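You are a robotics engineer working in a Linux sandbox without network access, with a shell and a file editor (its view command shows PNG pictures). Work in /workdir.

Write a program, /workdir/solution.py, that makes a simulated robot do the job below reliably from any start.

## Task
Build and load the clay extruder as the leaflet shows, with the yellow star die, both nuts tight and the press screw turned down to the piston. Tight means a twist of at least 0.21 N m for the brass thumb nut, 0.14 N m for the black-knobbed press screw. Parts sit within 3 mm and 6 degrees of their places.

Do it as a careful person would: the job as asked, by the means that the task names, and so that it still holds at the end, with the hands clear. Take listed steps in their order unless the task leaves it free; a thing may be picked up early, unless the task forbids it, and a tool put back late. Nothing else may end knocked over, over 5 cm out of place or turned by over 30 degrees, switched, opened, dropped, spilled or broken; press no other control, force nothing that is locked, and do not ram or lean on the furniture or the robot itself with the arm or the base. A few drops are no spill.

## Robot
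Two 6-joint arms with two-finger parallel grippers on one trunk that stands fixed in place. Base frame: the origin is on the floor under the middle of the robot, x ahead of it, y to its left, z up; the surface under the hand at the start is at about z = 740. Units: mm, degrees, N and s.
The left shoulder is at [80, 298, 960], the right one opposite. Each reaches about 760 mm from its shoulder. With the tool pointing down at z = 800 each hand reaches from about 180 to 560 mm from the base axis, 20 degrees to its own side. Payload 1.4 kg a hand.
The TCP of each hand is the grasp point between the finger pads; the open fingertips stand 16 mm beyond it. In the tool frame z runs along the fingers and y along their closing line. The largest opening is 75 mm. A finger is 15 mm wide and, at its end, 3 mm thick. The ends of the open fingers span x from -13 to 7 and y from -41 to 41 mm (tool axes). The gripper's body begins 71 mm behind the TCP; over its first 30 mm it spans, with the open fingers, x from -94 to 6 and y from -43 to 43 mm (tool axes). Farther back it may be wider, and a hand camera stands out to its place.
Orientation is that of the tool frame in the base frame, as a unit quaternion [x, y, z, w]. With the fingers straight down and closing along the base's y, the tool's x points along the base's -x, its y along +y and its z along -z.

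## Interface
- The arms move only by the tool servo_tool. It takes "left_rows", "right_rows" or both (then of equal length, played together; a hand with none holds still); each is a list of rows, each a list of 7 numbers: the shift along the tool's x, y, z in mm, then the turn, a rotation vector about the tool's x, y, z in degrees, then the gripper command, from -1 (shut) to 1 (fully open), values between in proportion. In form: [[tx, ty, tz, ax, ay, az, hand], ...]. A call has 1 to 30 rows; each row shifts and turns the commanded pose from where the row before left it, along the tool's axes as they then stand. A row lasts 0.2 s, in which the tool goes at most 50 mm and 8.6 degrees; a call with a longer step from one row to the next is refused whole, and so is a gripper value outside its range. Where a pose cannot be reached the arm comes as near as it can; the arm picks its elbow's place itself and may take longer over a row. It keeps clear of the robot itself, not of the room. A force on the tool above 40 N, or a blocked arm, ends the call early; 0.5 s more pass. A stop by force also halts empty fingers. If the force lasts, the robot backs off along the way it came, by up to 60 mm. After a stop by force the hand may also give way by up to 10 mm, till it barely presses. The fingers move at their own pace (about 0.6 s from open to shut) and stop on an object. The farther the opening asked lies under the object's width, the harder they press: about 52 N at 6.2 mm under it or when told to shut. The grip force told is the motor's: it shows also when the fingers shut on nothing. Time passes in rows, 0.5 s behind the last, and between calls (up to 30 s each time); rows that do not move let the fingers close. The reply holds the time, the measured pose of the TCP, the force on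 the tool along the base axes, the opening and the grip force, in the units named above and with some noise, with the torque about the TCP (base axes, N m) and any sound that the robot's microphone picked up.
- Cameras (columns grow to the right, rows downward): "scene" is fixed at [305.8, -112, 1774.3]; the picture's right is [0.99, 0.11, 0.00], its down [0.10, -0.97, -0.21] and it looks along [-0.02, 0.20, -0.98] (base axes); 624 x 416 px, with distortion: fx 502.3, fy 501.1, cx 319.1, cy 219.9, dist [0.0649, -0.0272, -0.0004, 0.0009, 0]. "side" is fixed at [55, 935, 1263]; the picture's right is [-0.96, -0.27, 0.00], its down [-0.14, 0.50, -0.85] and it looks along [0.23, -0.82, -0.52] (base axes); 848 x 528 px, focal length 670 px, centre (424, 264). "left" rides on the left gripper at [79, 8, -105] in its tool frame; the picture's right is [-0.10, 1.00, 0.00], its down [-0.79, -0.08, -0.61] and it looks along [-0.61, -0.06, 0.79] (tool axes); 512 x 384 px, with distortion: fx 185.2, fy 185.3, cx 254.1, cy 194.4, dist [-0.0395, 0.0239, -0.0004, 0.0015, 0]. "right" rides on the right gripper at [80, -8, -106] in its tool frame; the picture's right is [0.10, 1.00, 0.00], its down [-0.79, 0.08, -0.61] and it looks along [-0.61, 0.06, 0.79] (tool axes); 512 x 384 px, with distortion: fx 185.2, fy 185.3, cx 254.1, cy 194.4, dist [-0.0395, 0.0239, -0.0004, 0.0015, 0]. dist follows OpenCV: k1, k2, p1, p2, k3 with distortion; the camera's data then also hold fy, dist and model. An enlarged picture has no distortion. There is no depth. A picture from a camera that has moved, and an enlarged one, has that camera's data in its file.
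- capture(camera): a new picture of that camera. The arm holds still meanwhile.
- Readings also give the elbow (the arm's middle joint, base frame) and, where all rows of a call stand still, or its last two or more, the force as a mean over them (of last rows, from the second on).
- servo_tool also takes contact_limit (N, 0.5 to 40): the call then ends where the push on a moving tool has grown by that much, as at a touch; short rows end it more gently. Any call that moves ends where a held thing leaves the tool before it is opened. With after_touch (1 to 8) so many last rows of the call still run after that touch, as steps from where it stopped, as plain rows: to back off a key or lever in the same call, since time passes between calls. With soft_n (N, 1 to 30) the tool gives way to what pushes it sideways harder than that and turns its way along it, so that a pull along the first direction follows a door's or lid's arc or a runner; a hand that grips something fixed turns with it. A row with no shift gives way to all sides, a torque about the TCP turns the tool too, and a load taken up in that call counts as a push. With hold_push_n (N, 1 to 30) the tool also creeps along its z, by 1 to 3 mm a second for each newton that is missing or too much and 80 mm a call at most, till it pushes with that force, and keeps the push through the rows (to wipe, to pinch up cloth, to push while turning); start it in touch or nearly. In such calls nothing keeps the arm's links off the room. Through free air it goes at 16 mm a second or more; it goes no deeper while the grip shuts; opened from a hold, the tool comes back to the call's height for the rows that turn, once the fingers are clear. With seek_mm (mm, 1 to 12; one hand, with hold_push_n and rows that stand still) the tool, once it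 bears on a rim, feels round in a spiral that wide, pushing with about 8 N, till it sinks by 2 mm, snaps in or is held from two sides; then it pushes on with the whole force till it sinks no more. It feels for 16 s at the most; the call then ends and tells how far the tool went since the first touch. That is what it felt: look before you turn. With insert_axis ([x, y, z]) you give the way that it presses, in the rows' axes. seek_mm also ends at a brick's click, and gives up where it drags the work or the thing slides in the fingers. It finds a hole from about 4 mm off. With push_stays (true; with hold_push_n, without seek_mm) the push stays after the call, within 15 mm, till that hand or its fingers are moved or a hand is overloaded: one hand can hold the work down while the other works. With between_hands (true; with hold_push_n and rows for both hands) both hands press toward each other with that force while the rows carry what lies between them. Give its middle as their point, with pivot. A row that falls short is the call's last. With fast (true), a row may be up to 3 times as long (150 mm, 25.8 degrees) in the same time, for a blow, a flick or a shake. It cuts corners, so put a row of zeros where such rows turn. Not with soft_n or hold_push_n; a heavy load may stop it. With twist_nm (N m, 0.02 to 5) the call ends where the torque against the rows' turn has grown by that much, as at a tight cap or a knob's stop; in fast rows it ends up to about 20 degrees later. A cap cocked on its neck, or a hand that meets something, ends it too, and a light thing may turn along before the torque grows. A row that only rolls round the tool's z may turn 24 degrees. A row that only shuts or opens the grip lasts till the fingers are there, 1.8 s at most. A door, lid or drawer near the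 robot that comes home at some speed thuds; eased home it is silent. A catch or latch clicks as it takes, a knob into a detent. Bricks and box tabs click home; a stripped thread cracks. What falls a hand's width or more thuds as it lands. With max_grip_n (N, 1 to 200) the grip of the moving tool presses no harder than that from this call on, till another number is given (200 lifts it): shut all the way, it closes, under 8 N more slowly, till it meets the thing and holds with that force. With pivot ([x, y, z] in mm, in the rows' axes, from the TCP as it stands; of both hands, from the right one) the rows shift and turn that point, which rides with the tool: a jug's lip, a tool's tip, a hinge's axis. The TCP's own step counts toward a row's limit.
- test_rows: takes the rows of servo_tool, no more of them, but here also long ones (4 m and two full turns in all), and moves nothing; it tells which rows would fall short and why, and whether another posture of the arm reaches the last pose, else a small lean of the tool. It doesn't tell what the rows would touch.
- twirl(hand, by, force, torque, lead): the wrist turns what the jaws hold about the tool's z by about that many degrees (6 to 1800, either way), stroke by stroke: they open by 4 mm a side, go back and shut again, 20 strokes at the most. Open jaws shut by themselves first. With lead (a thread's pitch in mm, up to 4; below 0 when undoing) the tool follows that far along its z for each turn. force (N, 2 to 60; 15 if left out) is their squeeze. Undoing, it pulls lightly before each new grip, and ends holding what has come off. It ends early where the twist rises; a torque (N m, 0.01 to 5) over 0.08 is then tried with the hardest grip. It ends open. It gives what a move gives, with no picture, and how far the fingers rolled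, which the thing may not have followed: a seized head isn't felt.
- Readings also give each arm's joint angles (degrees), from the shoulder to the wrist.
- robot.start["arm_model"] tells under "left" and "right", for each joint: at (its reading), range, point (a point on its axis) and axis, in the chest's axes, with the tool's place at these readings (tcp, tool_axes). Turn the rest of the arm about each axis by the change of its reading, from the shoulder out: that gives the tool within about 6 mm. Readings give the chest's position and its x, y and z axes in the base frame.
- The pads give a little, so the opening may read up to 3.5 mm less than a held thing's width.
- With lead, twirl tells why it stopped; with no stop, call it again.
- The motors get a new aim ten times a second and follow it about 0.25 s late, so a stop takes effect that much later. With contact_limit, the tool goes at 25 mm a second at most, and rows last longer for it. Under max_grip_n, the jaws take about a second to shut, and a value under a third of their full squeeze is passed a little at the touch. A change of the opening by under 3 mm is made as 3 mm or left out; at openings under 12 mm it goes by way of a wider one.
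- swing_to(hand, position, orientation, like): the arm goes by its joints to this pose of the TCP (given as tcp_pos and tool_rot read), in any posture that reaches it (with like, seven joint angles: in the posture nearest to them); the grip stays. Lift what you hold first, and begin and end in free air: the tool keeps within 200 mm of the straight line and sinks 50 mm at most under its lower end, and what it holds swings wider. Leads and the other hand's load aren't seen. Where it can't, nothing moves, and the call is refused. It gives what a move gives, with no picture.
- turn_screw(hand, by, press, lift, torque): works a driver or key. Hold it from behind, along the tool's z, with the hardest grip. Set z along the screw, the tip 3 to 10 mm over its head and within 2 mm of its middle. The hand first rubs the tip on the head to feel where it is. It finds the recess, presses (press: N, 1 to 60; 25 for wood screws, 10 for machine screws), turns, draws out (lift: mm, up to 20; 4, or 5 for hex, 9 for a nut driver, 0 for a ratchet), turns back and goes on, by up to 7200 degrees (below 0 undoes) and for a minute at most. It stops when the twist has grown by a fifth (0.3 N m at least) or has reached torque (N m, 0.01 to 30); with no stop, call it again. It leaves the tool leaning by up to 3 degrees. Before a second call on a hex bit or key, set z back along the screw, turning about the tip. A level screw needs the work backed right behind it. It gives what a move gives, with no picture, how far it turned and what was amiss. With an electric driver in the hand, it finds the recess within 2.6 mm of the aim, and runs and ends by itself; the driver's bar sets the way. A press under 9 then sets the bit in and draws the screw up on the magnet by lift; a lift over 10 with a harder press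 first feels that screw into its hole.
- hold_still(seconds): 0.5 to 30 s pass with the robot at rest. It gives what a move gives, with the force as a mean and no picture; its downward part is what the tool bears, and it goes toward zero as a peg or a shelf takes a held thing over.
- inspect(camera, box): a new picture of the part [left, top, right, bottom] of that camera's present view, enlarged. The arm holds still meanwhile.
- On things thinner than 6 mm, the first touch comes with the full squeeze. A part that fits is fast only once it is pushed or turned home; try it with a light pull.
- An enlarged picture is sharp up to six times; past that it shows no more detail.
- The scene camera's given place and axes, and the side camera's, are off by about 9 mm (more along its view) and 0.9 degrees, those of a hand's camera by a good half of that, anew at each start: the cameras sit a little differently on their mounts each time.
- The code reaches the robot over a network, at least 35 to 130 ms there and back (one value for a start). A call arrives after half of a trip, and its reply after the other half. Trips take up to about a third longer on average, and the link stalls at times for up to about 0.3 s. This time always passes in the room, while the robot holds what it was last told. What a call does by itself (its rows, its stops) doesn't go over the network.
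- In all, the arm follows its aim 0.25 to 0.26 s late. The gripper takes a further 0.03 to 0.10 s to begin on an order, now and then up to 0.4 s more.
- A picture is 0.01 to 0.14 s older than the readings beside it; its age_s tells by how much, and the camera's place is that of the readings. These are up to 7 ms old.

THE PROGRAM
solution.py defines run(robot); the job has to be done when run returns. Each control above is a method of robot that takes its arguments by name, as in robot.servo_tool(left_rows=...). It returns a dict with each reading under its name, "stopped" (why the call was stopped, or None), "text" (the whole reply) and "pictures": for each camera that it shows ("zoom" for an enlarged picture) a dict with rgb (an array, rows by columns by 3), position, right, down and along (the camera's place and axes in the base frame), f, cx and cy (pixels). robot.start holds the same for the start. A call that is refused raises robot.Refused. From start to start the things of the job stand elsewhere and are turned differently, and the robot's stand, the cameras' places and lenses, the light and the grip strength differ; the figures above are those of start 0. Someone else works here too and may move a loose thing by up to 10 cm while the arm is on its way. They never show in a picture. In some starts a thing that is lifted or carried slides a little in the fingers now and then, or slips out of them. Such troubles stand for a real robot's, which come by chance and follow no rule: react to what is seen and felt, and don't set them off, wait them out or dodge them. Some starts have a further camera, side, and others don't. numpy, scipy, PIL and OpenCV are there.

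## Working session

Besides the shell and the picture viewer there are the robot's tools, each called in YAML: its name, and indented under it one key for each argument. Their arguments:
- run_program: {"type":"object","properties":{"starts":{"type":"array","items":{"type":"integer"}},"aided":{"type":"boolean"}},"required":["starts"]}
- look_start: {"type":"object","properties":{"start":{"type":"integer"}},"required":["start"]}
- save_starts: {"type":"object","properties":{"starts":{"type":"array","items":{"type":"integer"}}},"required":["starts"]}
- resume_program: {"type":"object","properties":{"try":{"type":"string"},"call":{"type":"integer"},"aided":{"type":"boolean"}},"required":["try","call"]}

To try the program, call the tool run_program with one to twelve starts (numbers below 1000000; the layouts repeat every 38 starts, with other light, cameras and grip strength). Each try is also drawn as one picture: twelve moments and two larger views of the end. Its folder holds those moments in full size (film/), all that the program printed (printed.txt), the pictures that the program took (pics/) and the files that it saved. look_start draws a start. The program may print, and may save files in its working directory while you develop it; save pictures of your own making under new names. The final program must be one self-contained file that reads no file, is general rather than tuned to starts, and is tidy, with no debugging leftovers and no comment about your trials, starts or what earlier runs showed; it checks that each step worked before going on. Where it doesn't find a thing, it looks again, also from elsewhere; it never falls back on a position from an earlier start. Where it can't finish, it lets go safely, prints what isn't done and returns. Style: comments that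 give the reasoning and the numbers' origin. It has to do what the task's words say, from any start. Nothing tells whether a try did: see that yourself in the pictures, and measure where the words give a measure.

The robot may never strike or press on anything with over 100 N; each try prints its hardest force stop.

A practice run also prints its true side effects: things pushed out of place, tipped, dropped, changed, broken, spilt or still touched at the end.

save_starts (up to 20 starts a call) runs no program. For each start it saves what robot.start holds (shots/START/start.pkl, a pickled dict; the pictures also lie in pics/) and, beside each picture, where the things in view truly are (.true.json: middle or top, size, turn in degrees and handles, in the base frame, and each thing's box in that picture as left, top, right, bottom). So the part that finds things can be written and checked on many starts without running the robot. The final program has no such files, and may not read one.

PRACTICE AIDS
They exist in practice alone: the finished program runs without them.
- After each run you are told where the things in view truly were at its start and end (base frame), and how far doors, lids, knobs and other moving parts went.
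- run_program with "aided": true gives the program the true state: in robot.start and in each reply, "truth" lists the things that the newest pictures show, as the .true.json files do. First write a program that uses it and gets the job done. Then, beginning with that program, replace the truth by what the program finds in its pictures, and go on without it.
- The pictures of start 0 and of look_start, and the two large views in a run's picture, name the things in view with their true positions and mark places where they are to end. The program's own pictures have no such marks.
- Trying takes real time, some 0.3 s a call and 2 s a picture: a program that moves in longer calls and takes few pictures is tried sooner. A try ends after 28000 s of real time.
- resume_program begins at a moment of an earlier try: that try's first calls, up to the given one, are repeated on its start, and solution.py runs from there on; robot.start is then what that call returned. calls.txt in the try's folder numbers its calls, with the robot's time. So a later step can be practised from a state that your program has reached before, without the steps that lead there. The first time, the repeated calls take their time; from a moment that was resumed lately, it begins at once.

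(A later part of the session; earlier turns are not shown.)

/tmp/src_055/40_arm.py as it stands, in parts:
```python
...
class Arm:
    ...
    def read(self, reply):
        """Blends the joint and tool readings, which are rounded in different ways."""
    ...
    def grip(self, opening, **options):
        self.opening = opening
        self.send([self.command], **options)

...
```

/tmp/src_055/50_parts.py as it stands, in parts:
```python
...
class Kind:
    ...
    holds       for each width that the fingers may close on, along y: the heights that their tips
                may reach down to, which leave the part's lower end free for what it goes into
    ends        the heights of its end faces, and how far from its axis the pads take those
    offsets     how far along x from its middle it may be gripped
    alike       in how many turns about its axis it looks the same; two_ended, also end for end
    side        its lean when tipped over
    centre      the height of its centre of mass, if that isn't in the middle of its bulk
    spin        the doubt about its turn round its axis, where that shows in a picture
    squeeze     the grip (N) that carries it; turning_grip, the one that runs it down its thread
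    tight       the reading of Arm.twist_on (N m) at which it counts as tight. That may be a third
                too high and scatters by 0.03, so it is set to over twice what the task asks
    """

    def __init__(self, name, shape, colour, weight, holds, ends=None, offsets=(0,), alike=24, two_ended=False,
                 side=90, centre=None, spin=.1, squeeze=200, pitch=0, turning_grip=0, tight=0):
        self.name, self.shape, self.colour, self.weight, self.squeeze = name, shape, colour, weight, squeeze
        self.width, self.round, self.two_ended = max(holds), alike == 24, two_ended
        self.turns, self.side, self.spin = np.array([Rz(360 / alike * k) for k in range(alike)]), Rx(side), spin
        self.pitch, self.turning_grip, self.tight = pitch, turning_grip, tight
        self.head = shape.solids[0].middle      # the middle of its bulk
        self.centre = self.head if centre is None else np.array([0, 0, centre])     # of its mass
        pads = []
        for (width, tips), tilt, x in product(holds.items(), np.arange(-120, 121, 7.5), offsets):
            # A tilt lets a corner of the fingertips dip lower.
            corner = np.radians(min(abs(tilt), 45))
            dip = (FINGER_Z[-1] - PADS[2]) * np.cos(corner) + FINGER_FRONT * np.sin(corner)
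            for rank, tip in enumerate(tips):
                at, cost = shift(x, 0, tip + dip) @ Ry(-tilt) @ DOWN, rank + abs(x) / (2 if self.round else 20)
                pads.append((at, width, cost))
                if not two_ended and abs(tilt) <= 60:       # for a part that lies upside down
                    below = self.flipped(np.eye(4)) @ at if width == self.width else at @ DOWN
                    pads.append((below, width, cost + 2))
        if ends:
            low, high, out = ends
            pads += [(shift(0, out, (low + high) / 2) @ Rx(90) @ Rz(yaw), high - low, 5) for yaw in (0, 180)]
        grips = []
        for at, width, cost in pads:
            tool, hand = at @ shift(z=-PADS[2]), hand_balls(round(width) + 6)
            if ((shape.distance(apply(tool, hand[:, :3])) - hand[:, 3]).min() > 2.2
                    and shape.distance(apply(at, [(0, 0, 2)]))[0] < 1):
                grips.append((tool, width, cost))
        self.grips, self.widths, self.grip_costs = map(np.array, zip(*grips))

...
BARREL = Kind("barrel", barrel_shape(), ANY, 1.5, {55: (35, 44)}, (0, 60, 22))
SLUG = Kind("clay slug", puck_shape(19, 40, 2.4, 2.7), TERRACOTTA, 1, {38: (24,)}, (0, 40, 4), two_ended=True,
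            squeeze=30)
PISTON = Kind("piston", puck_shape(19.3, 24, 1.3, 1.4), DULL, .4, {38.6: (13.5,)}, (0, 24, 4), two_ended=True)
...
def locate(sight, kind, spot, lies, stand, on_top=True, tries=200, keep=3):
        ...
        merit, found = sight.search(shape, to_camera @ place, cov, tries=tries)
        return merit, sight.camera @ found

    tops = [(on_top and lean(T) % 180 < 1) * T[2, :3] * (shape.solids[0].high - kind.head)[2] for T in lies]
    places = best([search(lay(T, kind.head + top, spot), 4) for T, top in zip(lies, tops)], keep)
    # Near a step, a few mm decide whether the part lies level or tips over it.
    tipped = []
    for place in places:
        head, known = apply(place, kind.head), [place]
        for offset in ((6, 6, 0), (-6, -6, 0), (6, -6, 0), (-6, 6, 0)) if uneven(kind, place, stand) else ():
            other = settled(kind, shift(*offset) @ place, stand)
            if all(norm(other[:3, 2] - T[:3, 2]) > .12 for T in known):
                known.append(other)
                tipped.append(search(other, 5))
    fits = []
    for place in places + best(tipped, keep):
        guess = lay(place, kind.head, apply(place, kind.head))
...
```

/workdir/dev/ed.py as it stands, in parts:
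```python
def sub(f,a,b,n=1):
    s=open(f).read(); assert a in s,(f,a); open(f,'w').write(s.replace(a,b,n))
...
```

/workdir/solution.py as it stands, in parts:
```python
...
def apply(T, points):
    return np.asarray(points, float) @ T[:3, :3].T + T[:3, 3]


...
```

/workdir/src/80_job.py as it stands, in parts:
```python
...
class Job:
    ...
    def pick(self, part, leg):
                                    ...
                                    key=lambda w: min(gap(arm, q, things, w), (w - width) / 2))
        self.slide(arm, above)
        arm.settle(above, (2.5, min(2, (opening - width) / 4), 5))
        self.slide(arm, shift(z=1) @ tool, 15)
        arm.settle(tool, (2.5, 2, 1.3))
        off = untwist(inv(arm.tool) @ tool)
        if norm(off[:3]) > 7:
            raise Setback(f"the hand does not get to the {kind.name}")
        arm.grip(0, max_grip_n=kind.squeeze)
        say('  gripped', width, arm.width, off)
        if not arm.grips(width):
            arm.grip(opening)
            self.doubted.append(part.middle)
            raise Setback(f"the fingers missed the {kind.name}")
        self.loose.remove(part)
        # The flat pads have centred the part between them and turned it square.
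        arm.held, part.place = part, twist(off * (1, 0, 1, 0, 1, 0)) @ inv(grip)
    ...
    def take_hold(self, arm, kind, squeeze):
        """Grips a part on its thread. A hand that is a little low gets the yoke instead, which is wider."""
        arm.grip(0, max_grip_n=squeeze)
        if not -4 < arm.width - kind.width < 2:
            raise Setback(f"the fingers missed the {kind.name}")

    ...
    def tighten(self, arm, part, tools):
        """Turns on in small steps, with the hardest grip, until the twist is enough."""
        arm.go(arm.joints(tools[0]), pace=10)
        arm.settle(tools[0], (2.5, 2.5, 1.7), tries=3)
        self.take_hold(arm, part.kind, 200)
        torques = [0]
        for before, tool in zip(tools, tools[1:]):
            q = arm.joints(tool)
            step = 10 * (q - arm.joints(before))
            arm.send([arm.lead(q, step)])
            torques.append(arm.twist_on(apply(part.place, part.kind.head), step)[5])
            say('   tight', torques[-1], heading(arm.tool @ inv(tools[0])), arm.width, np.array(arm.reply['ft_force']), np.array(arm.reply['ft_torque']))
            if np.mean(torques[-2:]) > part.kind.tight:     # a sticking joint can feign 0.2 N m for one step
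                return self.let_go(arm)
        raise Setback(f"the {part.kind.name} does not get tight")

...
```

```bash
cd /workdir; cp -r src /tmp/src_055b; python3 - <<'E'
exec(open('/workdir/dev/ed.py').read())
sub('50_parts.py','''    squeeze     the grip (N) that carries it; turning_grip, the one that runs it down its thread
''','''    pitch       that of its thread; turning_grip, the squeeze (N) that runs it down
''')
sub('50_parts.py','spin=.1, squeeze=200, pitch=0','spin=.1, pitch=0')
sub('50_parts.py','self.name, self.shape, self.colour, self.weight, self.squeeze = name, shape, colour, weight, squeeze','self.name, self.shape, self.colour, self.weight = name, shape, colour, weight')
sub('50_parts.py','''(0, 40, 4), two_ended=True,
            squeeze=30)''','''(0, 40, 4), two_ended=True)''')
sub('80_job.py','arm.grip(0, max_grip_n=kind.squeeze)','arm.grip(0, max_grip_n=HARDEST)')
sub('80_job.py','self.take_hold(arm, part.kind, 200)','self.take_hold(arm, part.kind, HARDEST)')
E
cat src/00_head.py; grep -n "200" src/40_arm.py src/45_hand.py src/80_job.py; cat src/45_hand.py
```

```text
"""Builds and loads the clay extruder in the leaflet's order.

The scene camera finds the parts roughly. Each hand camera is calibrated on the
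stand and its board, and then measures each part before it is gripped, in the
fingers and at its seat, by fitting the part's edges to enlarged pictures.

Lengths are in mm, angles in degrees. Poses are 4 x 4 matrices in the stand's
frame unless said otherwise: its origin lies on the board under the middle of
the stand, z points up and y along the line of the two rods.
"""
from collections import namedtuple
from contextlib import suppress
from functools import cached_property, lru_cache
from itertools import product

import cv2
import numpy as np
from scipy.spatial.transform import Rotation


class Setback(Exception):
    """A step did not go as planned; the job looks again and tries anew."""


class Stuck(Setback):
    """The hand or its load does not come free."""

src/80_job.py:130:        tiles = [Shape(Box(120, 110, TABLE, 40, x, y)).corners for y in range(-400, 401, 200) for x in (-120, 100)]
src/80_job.py:144:        for x, y in product((-90, 130), (0, 200, -200, 400, -400)):

# ------------------------------------------------------------ the hand's bulk

# A finger is a wedge, measured in pictures (tool axes): at each z, its back edge's x and its thickness.
FINGER_Z = (-67, -60, -52, -48, -38, -20, 1, 15.7)
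FINGER_BACK = (-97, -97, -97, -80, -60, -40, -20, -6.5)
FINGER_THICK = (25, 25, 22, 21, 17.5, 11, 7, 3)
FINGER_FRONT = 6.3


@lru_cache
def finger_shape(width):
    """Both fingers as stacks of boxes, a little too large, for what they hide."""
    boxes = []
    for z0, z1 in ((-60, -40), (-40, -20), (-20, -2), (-2, 8), (8, 17.5)):
        back, thick = np.interp(z0, FINGER_Z, FINGER_BACK) - 1, np.interp(z0, FINGER_Z, FINGER_THICK) + 2
        front = FINGER_FRONT + 1.5
        boxes += [Box((front - back) / 2, thick / 2, z0, z1, (front + back) / 2, y * (width + thick - 2) / 2)
                  for y in (-1, 1)]
    return Shape(*boxes)


def ball_grid(xs, ys, zs, radius):
    points = np.array(np.meshgrid(xs, ys, zs)).reshape(3, -1).T
    return np.c_[points, np.full(len(points), radius)]


@lru_cache
def hand_balls(width):
    """The hand as balls (x, y, z, radius) in the tool's frame; the fingers' are mere points."""
    balls = []
    for z in np.linspace(FINGER_Z[0], FINGER_Z[-1], 21):
        back, thick = np.interp(z, FINGER_Z, FINGER_BACK), np.interp(z, FINGER_Z, FINGER_THICK)
        xs = np.linspace(back, FINGER_FRONT, int((FINGER_FRONT - back) / 6) + 2)
        for side in (-1, 1):
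            balls.append(ball_grid(xs, side * (width / 2 + thick), z, 0))
            balls.append(ball_grid(xs[[0, -1]], side * (width / 2 + thick * np.array([0, .33, .67])), z, 0))
            balls.append(ball_grid(xs[1:-1:2], side * width / 2, z, 0))
    balls += [ball_grid(np.linspace(-87, 1, 10), np.linspace(-35, 35, 8), (-68, -78), 8),   # body
              ball_grid(-44, 0, np.linspace(-95, -185, 7), 31),                             # motor
              ball_grid(-80, (-12, 12), (-90, -105), 14),                                   # its plug
              ball_grid(np.linspace(-10, 75, 10), (-4, 4), -121, 8),                        # stalk
              ball_grid(88, (-8, 8), -116, 28)]                                             # camera
    return np.vstack(balls)


def arm_balls(frames, width):
    """The hand, the wrist's motors and the forearm as balls, for the arm's true frames."""
    hand = hand_balls(round(width))
    wrist = [apply(frames[4], (68, 0, 0)), *np.linspace(frames[2, :3, 3], frames[3, :3, 3], 5),
             frames[4, :3, 3]]
    return np.vstack([np.c_[apply(frames[6], hand[:, :3]), hand[:, 3]], np.c_[wrist, np.full(7, 45)]])


def clearance(balls, things, enough=30):
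    """The least gap between the balls and the things, counted up to enough."""
    points, radii = balls[:, :3], balls[:, 3]
    least = enough
    for thing in things:
        corners = apply(thing.place, thing.shape.corners)
        outside = np.maximum(corners.min(0) - points, points - corners.max(0))
        near = np.maximum(np.maximum(outside[:, 0], outside[:, 1]), outside[:, 2]) - radii < least
        if near.any():
            least = min(least, (thing.distance(points[near]) - radii[near]).min())
    return least
```

```bash
cd /workdir; cat src/40_arm.py
```

```text
# ------------------------------------------------------------------- the arms

# The links' lengths and the joints' ranges are those of robot.start["arm_model"].
SHOULDERS = {"left": shift(60, 300, 960), "right": shift(60, -300, 960)}
UPPER, FORE, WRIST, HAND = 264, (245, 0, 60), 74, (-44, 0, -166.3)
LOWEST = np.array([-140, -88, -66, -178, -88, -118.])
HIGHEST = np.array([140, 118, 85, -2, 88, 118.])
STRAIGHT = -76.2        # the elbow's angle with the arm at full stretch
DOWN = Ry(180)
PADS = (0, 0, 10)       # the middle of the finger pads, in the tool's frame


def links(q):
    """The frames of the six joints and of the tool, from the shoulder's frame."""
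    frames = [Rz(q[0])]
    for step in (shift(20) @ Ry(q[1]), shift(z=UPPER) @ Ry(q[2]), shift(*FORE) @ Ry(q[3]),
                 shift(z=-WRIST) @ Rx(q[4]), Rz(q[5]), shift(*HAND) @ DOWN):
        frames.append(frames[-1] @ step)
    return np.array(frames)


def joint_axes(frames):
    return frames[np.arange(6), :3, [2, 1, 1, 1, 0, 2]]


def jacobian_at(frames, T):
    """The twist of T, in its own axes, for a degree of each joint."""
    axes = joint_axes(frames)
    sweep = np.radians(np.cross(axes, T[:3, 3] - frames[:6, :3, 3]))
    return np.c_[sweep @ T[:3, :3], axes @ T[:3, :3]].T


def joints_for(T):
    """The joint angles for a tool pose or a stack of them; not a number beyond reach."""
    axes = T[..., :3, :3] @ DOWN[:3, :3]
    wrist = T[..., :3, 3] - axes @ HAND
    swing = np.arctan2(wrist[..., 1], wrist[..., 0])
    c, s = np.cos(swing)[..., None], np.sin(swing)[..., None]
    out, side = c * axes[..., 0, :] + s * axes[..., 1, :], c * axes[..., 1, :] - s * axes[..., 0, :]
    pitch = np.arctan2(out[..., 2], axes[..., 2, 2])
    x = norm(wrist[..., :2]) - 20 + WRIST * np.sin(pitch)
    z = wrist[..., 2] + WRIST * np.cos(pitch)
    fore = norm(FORE)
    cosine = (x * x + z * z - UPPER ** 2 - fore ** 2) / (2 * UPPER * fore)
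    bend = np.arccos(np.where(abs(cosine) < 1, cosine, np.nan))
    shoulder = np.arctan2(x, z) - np.arctan2(fore * np.sin(bend), UPPER + fore * cosine)
    elbow = bend - np.arctan2(FORE[0], FORE[2])
    return np.degrees(np.stack([swing, shoulder, elbow, pitch - shoulder - elbow,
                                -np.arcsin(np.clip(side[..., 2], -1, 1)),
                                np.arctan2(side[..., 0], side[..., 1])], -1))


def room(q):
    """How far the joints are from the nearest end of their ranges; negative beyond reach."""
    return np.nan_to_num(np.minimum(q - LOWEST, HIGHEST - q).min(-1), nan=-99)


def weight_torques(frames):
    """The torques (N m) of the links' weight, from rough masses (kg) of an arm of this size."""
    at, axes = frames[:, :3, 3], joint_axes(frames)
    masses = np.array([1.3, 1, .45, .4, .35, .6])
    places = np.array([(at[1] + at[2]) / 2, (at[2] + at[3]) / 2, at[3], at[4],
                       *apply(frames[6], [(-44, 0, -130), (-35, 0, -75)])])
    borne = np.array([2, 3, 3, 4, 5, 6]) > np.arange(6)[:, None]
    moments = (borne * masses) @ places - (borne @ masses)[:, None] * at[:6]
    return (np.cross(moments, [0, 0, -9.81e-3]) * axes).sum(1)


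class Calibration:
    """Where an arm truly is for given readings.

    Five groups of six numbers explain the difference to about 0.3 mm: the joints'
    zero errors, their sag per N m of weight, their flex per degree that they trail
    the command, and twists of the shoulder and of the camera on its mount.
    """
    USUAL = np.r_[np.zeros(6), 0, .04, 0, .3, .7, 0, .35, .06, .04, .06, .22, .15, np.zeros(12)]
    SIGMA = np.r_[np.full(6, 2.5), .01, .03, .03, .25, .4, .1, .12, .05, .05, .08, .1, .1,
                  15, 15, 15, 1.2, 1.2, 1.2, 6, 6, 8, .6, .6, .6]
    REST = spread(.35, .08)     # what the model leaves unexplained at the camera

    def __init__(self, shoulder, mount):
        self.given_shoulder, self.given_mount = shoulder, mount
        self.values, self.cov = self.USUAL.copy(), np.diag(self.SIGMA ** 2)
        self.records = []
        self.update()

    def update(self):
        self.zero, self.sag, self.flex, at_shoulder, at_mount = self.values.reshape(5, 6)
        self.shoulder = self.given_shoulder @ twist(at_shoulder)
        self.mount = self.given_mount @ twist(at_mount)

    def error(self, q, trail):
        return self.zero + self.sag * weight_torques(links(q)) + self.flex * trail

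    def frames(self, q, trail):
        return self.shoulder @ links(q + self.error(q, trail))

    def camera(self, q, trail):
        """The camera's pose, and its twist for a unit of each value."""
        frames = self.frames(q, trail)
        camera = frames[6] @ self.mount
        joints = jacobian_at(frames, camera)
        return camera, np.hstack([joints, joints * weight_torques(links(q)), joints * trail,
                                  adjoint(inv(camera) @ self.shoulder), np.eye(6)])

    def learn(self, q, trail, camera, information):
        """Adds a measured camera pose and solves again, distrusting those that disagree."""
        information = information @ np.linalg.inv(np.eye(6) + self.REST @ information)
        self.records.append((q, trail, camera, information))
        for attempt in range(3):
            total = np.diag(self.SIGMA ** -2.)
            pull = total @ (self.USUAL - self.values)
            for q, trail, camera, information in self.records:
                model, slopes = self.camera(q, trail)
                miss = untwist(inv(model) @ camera)
                weight = 1 / (1 + (miss @ information @ miss) / 30) if attempt else 1
                total += weight * slopes.T @ information @ slopes
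                pull += weight * slopes.T @ information @ miss
            self.cov = np.linalg.inv(total)
            self.values = self.values + self.cov @ pull
            self.update()


class Arm:
    """One arm, steered by its joint readings so that the true tool gets where it should."""

    # How far (degrees) friction leaves each joint behind its command, as measured in free air.
    FRICTION = np.array([.2, .65, .45, .5, .45, .45])
    STIFFNESS = np.array([80, 80, 80, 10, 10, 10])      # N m a radian, measured under a known weight

    def __init__(self, robot, name):
        self.robot, self.name = robot, name
        self.read(robot.start)
        self.command, self.opening, self.held = self.q.copy(), 75., None
        read_tool = SHOULDERS[name] @ links(self.q)[6]
        mount = inv(read_tool) @ camera_place(robot.start["pictures"][name])
        self.model = Calibration(SHOULDERS[name], mount)
        self.lag = np.array([-self.FRICTION, self.FRICTION])    # after a move down, and up
        self.failures = []      # tool poses at which something went wrong

    def read(self, reply):
        """Blends the joint and tool readings, which are rounded in different ways."""
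        self.reply = {key[len(self.name) + 1:]: v for key, v in reply.items() if key.startswith(self.name)}
        j, side = self.reply["joint angles"], 1 if self.name == "left" else -1
        q = np.array([-side * j[0], j[1], j[3] - 90, j[4] - 90, side * (j[5] - 90), side * j[6]])
        frames = SHOULDERS[self.name] @ links(q)
        tool = pose(Rotation.from_quat(self.reply["tool_rot"]).as_matrix(), self.reply["tcp_pos"])
        noise = np.repeat([.1, .06], 3)
        slopes = jacobian_at(frames, frames[6]) / noise[:, None]
        miss = untwist(inv(frames[6]) @ tool) / noise
        self.q = q + np.linalg.solve(slopes.T @ slopes + np.eye(6) / .04 ** 2, slopes.T @ miss)

    @property
    def width(self):
        return self.reply["grip_width"]

    def grips(self, width):
        """Whether the shut fingers hold something that wide. The pads give by up to
        3.5 mm, and a fingertip may bear on the hub of a nut or knob."""
        return -3.5 < self.width - width < 5

    @property
    def trail(self):
        return self.q - self.command

    @property
    def tool(self):
        return self.model.frames(self.q, self.trail)[6]

    def rough_joints(self, T):
        return joints_for(inv(self.model.shoulder) @ T) - self.model.zero

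    def joints(self, T):
        """The readings at which the true tool is at T."""
        q = self.rough_joints(T)
        if room(q) < -3:
            raise Setback("a pose is out of reach")
        return q + self.model.zero - self.model.error(q, self.trail)

    def behind(self, T, length):
        """The pose T drawn back along the fingers, by that length or as far as the arm reaches."""
        while length > 0 and room(self.rough_joints(T @ shift(z=-length))) < 3:
            length -= 3
        return T @ shift(z=-length)

    def strain(self, q):
        """A cost for postures near the joints' ends, with a bent wrist or a stretched elbow.

        Pictures show that a nearly stretched elbow is straighter than it reads, by about the
        wrist's zero error over the sine of its bend. Under 13 degrees the arm sways and falls short.
        """
        bend = q[..., 2] - STRAIGHT
        bend = bend - max(self.model.zero[3], 0) / np.sin(np.radians(bend))
        cost = (np.maximum(15 - room(q), 0) / 6) ** 2 + (q[..., 4] / 45) ** 2 + (q[..., 5] / 120) ** 2
        return np.where((room(q) > 4) & (bend > 13), cost + (np.maximum(46 - bend, 0) / 17) ** 2, np.inf)

    def send(self, commands, **options):
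        """Plays one row for each set of joint commands."""
        grip = float(np.clip(self.opening / 37.5 - 1, -1, 1))
        for first in range(0, len(commands), 30):
            batch = np.clip(commands[first:first + 30], LOWEST + .3, HIGHEST - .3)
            tools = [links(q)[6] for q in (self.command, *batch)]
            rows = [[*map(float, untwist(inv(a) @ b)), grip] for a, b in zip(tools, tools[1:])]
            try:
                reply = self.robot.servo_tool(**{self.name + "_rows": rows}, **options)
            except self.robot.Refused as refusal:
                raise Setback(f"a move was refused: {refusal}") from None
            self.read(reply)
            self.command = np.array(batch[-1])
            if reply["stopped"]:
                self.command, self.lag = self.q.copy(), self.lag - self.lag.mean(0)
                if "left the tool" in reply["stopped"]:
                    self.held = None
                raise Setback(f"the {self.name} arm was stopped: {reply['stopped']}")
            if "out of reach" in reply["text"]:
                return self.restart()

    def restart(self):
        """Rows go on from the robot's own command, which is unknown once it has cut a move short.
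        A swing to where the hand already is makes it known again."""
        self.command, self.lag = self.q.copy(), self.lag - self.lag.mean(0)
        with suppress(self.robot.Refused):
            self.read(self.robot.swing_to(hand=self.name, position=self.reply["tcp_pos"],
                                          orientation=self.reply["tool_rot"], like=self.reply["joint angles"]))

    def bend(self, q, force, at):
        """How far the command must lead for a force at a point given in the tool's frame."""
        frames = self.model.shoulder @ links(q)
        slopes = jacobian_at(frames, pose(at=apply(frames[6], at)))[:3]
        return np.degrees(np.degrees(slopes.T @ force) / 1000 / self.STIFFNESS)

    def lead(self, q, step):
        """The command that ends a step of the joints at q, against friction and the load.

        Every move comes with a tremor of some tenths of a degree. A joint that is to
        stay is commanded to the middle of its friction band, where that can't shift it.
        """
        share = np.clip(step / .3, -1, 1) * np.where(abs(step) > 1, 1, .85)
        command = q + self.lag.mean(0) + share * (self.lag[1] - self.lag[0]) / 2
        if self.held:
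            command += self.bend(q, (0, 0, self.held.kind.weight), self.held.middle)
        return command

    def follow(self, waypoints, pace=35, push=0, **options):
        """Goes through the waypoints (readings) at a pace in mm a row, eased in and out."""
        steps = np.diff([self.q, *waypoints], axis=0)
        path = [self.command] + [self.lead(q, step) + self.bend(q, (0, 0, -push), PADS)
                                 for q, step in zip(waypoints, steps)]
        fine = np.vstack([np.linspace(a, b, int(abs(b - a).max() / 2) + 1, endpoint=False)
                          for a, b in zip(path, path[1:])] + [path[-1]])
        tools = [links(q)[6] for q in fine]
        moves = np.array([untwist(inv(a) @ b) for a, b in zip(tools, tools[1:])])
        effort = np.maximum(norm(moves[:, :3]) / pace, norm(moves[:, 3:]) / np.clip(pace / 2, 3, 7))
        done = np.r_[0, np.cumsum(effort + 1e-9)]
        n = int(np.ceil(done[-1] + min(2, 2 * done[-1])))
        speed = np.minimum(np.minimum(np.arange(n), np.arange(n)[::-1]) + 1, 3)
        at = np.cumsum(speed) / speed.sum() * done[-1]
        commands = list(np.transpose([np.interp(at, done, column) for column in fine.T]))
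        # The robot takes itself for blocked if a call ends with the tool 30 mm from its command.
        # With a load, the lead against friction is therefore taken back once the arm has arrived.
        if self.held and norm((links(path[-1]) - links(waypoints[-1]))[6, :3, 3]) > 20:
            commands += [path[-1], path[-1], self.lead(waypoints[-1], np.zeros(6))]
        self.send(commands, **options)

    def go(self, goal, pace=35):
        """One move through free air, from which the joints' present friction is learnt."""
        step = goal - self.q
        self.follow([goal], pace)
        short, far = np.clip(goal - self.q, -1, 1), abs(step) > 1
        self.lag += short * np.where(far, np.where([step < 0, step > 0], .55, .15), .25)
        band = np.clip((self.lag[1] - self.lag[0]) / 2, .4 * self.FRICTION, 2 * self.FRICTION)
        self.lag = np.clip(self.lag.mean(0), -2, 2) + [-band, band]
        say('   BLOCKED goal', goal, 'q', self.q, 'command', self.command, 'lag', self.lag.ravel()) if norm((links(goal) - links(self.q))[6, :3, 3]) > 16 else 0
        if norm((links(goal) - links(self.q))[6, :3, 3]) > 16:
            raise Setback(f"something is in the {self.name} hand's way")

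    def axes_at(self, T):
        """Level axes at T, with x along the arm's reach, in which direction it is least exact."""
        way = (T - self.model.shoulder)[:2, 3]
        return shift(*T[:3, 3]) @ Rz(np.degrees(np.arctan2(way[1], way[0])))

    def settle(self, T, within, point=np.eye(4), tries=6):
        """Corrects until the point (a pose in the tool's frame) is where T puts it: within
        so much along the reach, across it and in height, and turned by less than a degree."""
        scale = 1 / np.r_[within, 1.5, 1.5, 1]
        for attempt in range(tries + 1):
            here = self.axes_at(self.tool @ point)
            miss = untwist(inv(here) @ T @ inv(self.tool) @ here) * scale
            if norm(miss) < 1 or attempt == tries:
                break
            goal = self.joints(T)
            if norm(miss / scale) < 6:
                slopes = jacobian_at(self.model.frames(self.q, self.trail), here)
                goal = self.q + fewest_steps(slopes * scale[:, None], miss)
            self.go(goal, pace=12)
        say('    settled', attempt, miss / scale)
        return norm(miss) < 1

    def bear(self, T, force, at, rows=3):
        """Moves in touch with something: to T, pushing with the force at a point of the tool's frame."""
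        goal = self.joints(T)
        command = self.lead(goal, goal - self.q) + self.bend(goal, force, at)
        self.send(np.linspace(self.command, command, rows + 1)[1:])

    def twist_on(self, point, step):
        """The clockwise torque (N m) that the hand puts on an upright axis through the point.

        The joints are springs, so their lag tells it more finely than the force reading.
        """
        slopes = jacobian_at(self.model.frames(self.q, self.trail), pose(at=point))
        slopes[:3] = np.degrees(slopes[:3]) / 1000
        lag = np.radians(self.lead(self.q, step) - self.command)
        compliance = slopes.T / self.STIFFNESS[:, None] / np.radians(.3)
        prior = np.diag(np.array([3, 3, 3, .08, .08, 2]) ** -2.)
        return np.linalg.solve(compliance.T @ compliance + prior, compliance.T @ lag / np.radians(.3))

    def relax(self):
        """Takes away what push is left, so that the hand stays put when it lets go."""
        self.send(np.linspace(self.command, self.q + self.lag.mean(0), 3)[1:])

    def grip(self, opening, **options):
        self.opening = opening
        self.send([self.command], **options)

    def look(self, hiders, *regions):
        """Pictures of the regions, each some points or None for the whole view, once the arm is at rest."""
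        for _ in range(4):
            camera, slopes = self.model.camera(self.q, self.trail)
            views = [zoom(self.robot, self.name, r if r is None else apply(inv(camera), r)) for r in regions]
            last_read = SHOULDERS[self.name] @ links(self.q)[6] @ self.model.given_mount
            say('    drift', untwist(inv(last_read) @ views[-1].place)) if norm(untwist(inv(last_read) @ views[-1].place)[:3]) > .5 else 0
            if norm((views[-1].place - last_read)[:3, 3]) < 1:
                break
            self.read(self.robot.hold_still(seconds=.5))
        doubt = 3 * (slopes @ self.model.cov @ slopes.T + self.model.REST)
        return Sight(views, camera, doubt, [*hiders, Thing(finger_shape(round(self.width)), self.tool)])


def fewest_steps(slopes, miss):
    """Joint steps that remove most of a miss. Each joint that moves stops a little
    off (the sigmas below, in degrees), so only those worth that risk take part."""
    risk = norm(slopes.T * np.array([.08, .2, .25, .2, .12, .15])[:, None]) ** 2
    best, least = np.zeros(6), np.inf
    for subset in range(1, 64):
        used = np.array([subset >> j & 1 for j in range(6)], bool)
        A = slopes[:, used]
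        step = np.linalg.solve(A.T @ A + np.diag(risk[used]), A.T @ miss)
        cost = norm(miss - A @ step) ** 2 + risk[used] @ (1 + step ** 2)
        if cost < least and abs(step).min() > .06:
            best, least = np.zeros(6), cost
            best[used] = step
    return best
```

```bash
cd /workdir; python3 - <<'E'
exec(open('/workdir/dev/ed.py').read())
sub('40_arm.py','''PADS = (0, 0, 10)       # the middle of the finger pads, in the tool's frame
''','''PADS = (0, 0, 10)       # the middle of the finger pads, in the tool's frame
HARDEST = 200           # as max_grip_n, this lifts the limit on the squeeze
''')
E
cd /workdir; python3 build.py final; python3 -m py_compile solution.py && echo ok; wc solution.py; awk 'length>120{print FILENAME": "FNR": "length}' solution.py; grep -n "say(\|checkpoint\|dump(\|open(\|pickle\|truth" solution.py; python3 - <<'E'
import ast,sys
src=open('/workdir/solution.py').read()
t=ast.parse(src)
# crude unused-name check: names defined at top level or as methods that never get used
defs=set()
for n in ast.walk(t):
    if isinstance(n,(ast.FunctionDef,ast.ClassDef)): defs.add(n.name)
for n in t.body:
    if isinstance(n,ast.Assign):
        for x in ast.walk(n):
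            if isinstance(x,ast.Name) and isinstance(x.ctx,ast.Store): defs.add(x.id)
used={n.id for n in ast.walk(t) if isinstance(n,ast.Name) and isinstance(n.ctx,ast.Load)}|{n.attr for n in ast.walk(t) if isinstance(n,ast.Attribute)}
print(sorted(defs-used))
# locals stored but never loaded
for f in ast.walk(t):
    if isinstance(f,ast.FunctionDef):
        st={n.id for n in ast.walk(f) if isinstance(n,ast.Name) and isinstance(n.ctx,ast.Store)}|{a.arg for a in f.args.args}
        ld={n.id for n in ast.walk(f) if isinstance(n,ast.Name) and isinstance(n.ctx,ast.Load)}
        u=st-ld-{'_','self'}
        if u: print(f.name,u)
E
du -sh runs/052_* | tail -1; rm -rf runs/052_*/pics runs/052_*/fits runs/054_*/pics runs/054_*/fits; df -h . | tail -1
```

```text
ok
  2621  17054 134928 solution.py
['run']
locate {'head'}
728M	runs/052_start97
/dev/vda        252G   51G   31G  63% /
```

```bash
cd /workdir; python3 - <<'E'
exec(open('/workdir/dev/ed.py').read())
sub('50_parts.py','head, known = apply(place, kind.head), [place]','known = [place]')
E
cd /workdir; python3 build.py final; python3 -m py_compile solution.py && echo ok; cp solution.py /tmp/final_a.py; rm -rf /tmp/src_056; cp -r src /tmp/src_056
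```

```text
ok
```

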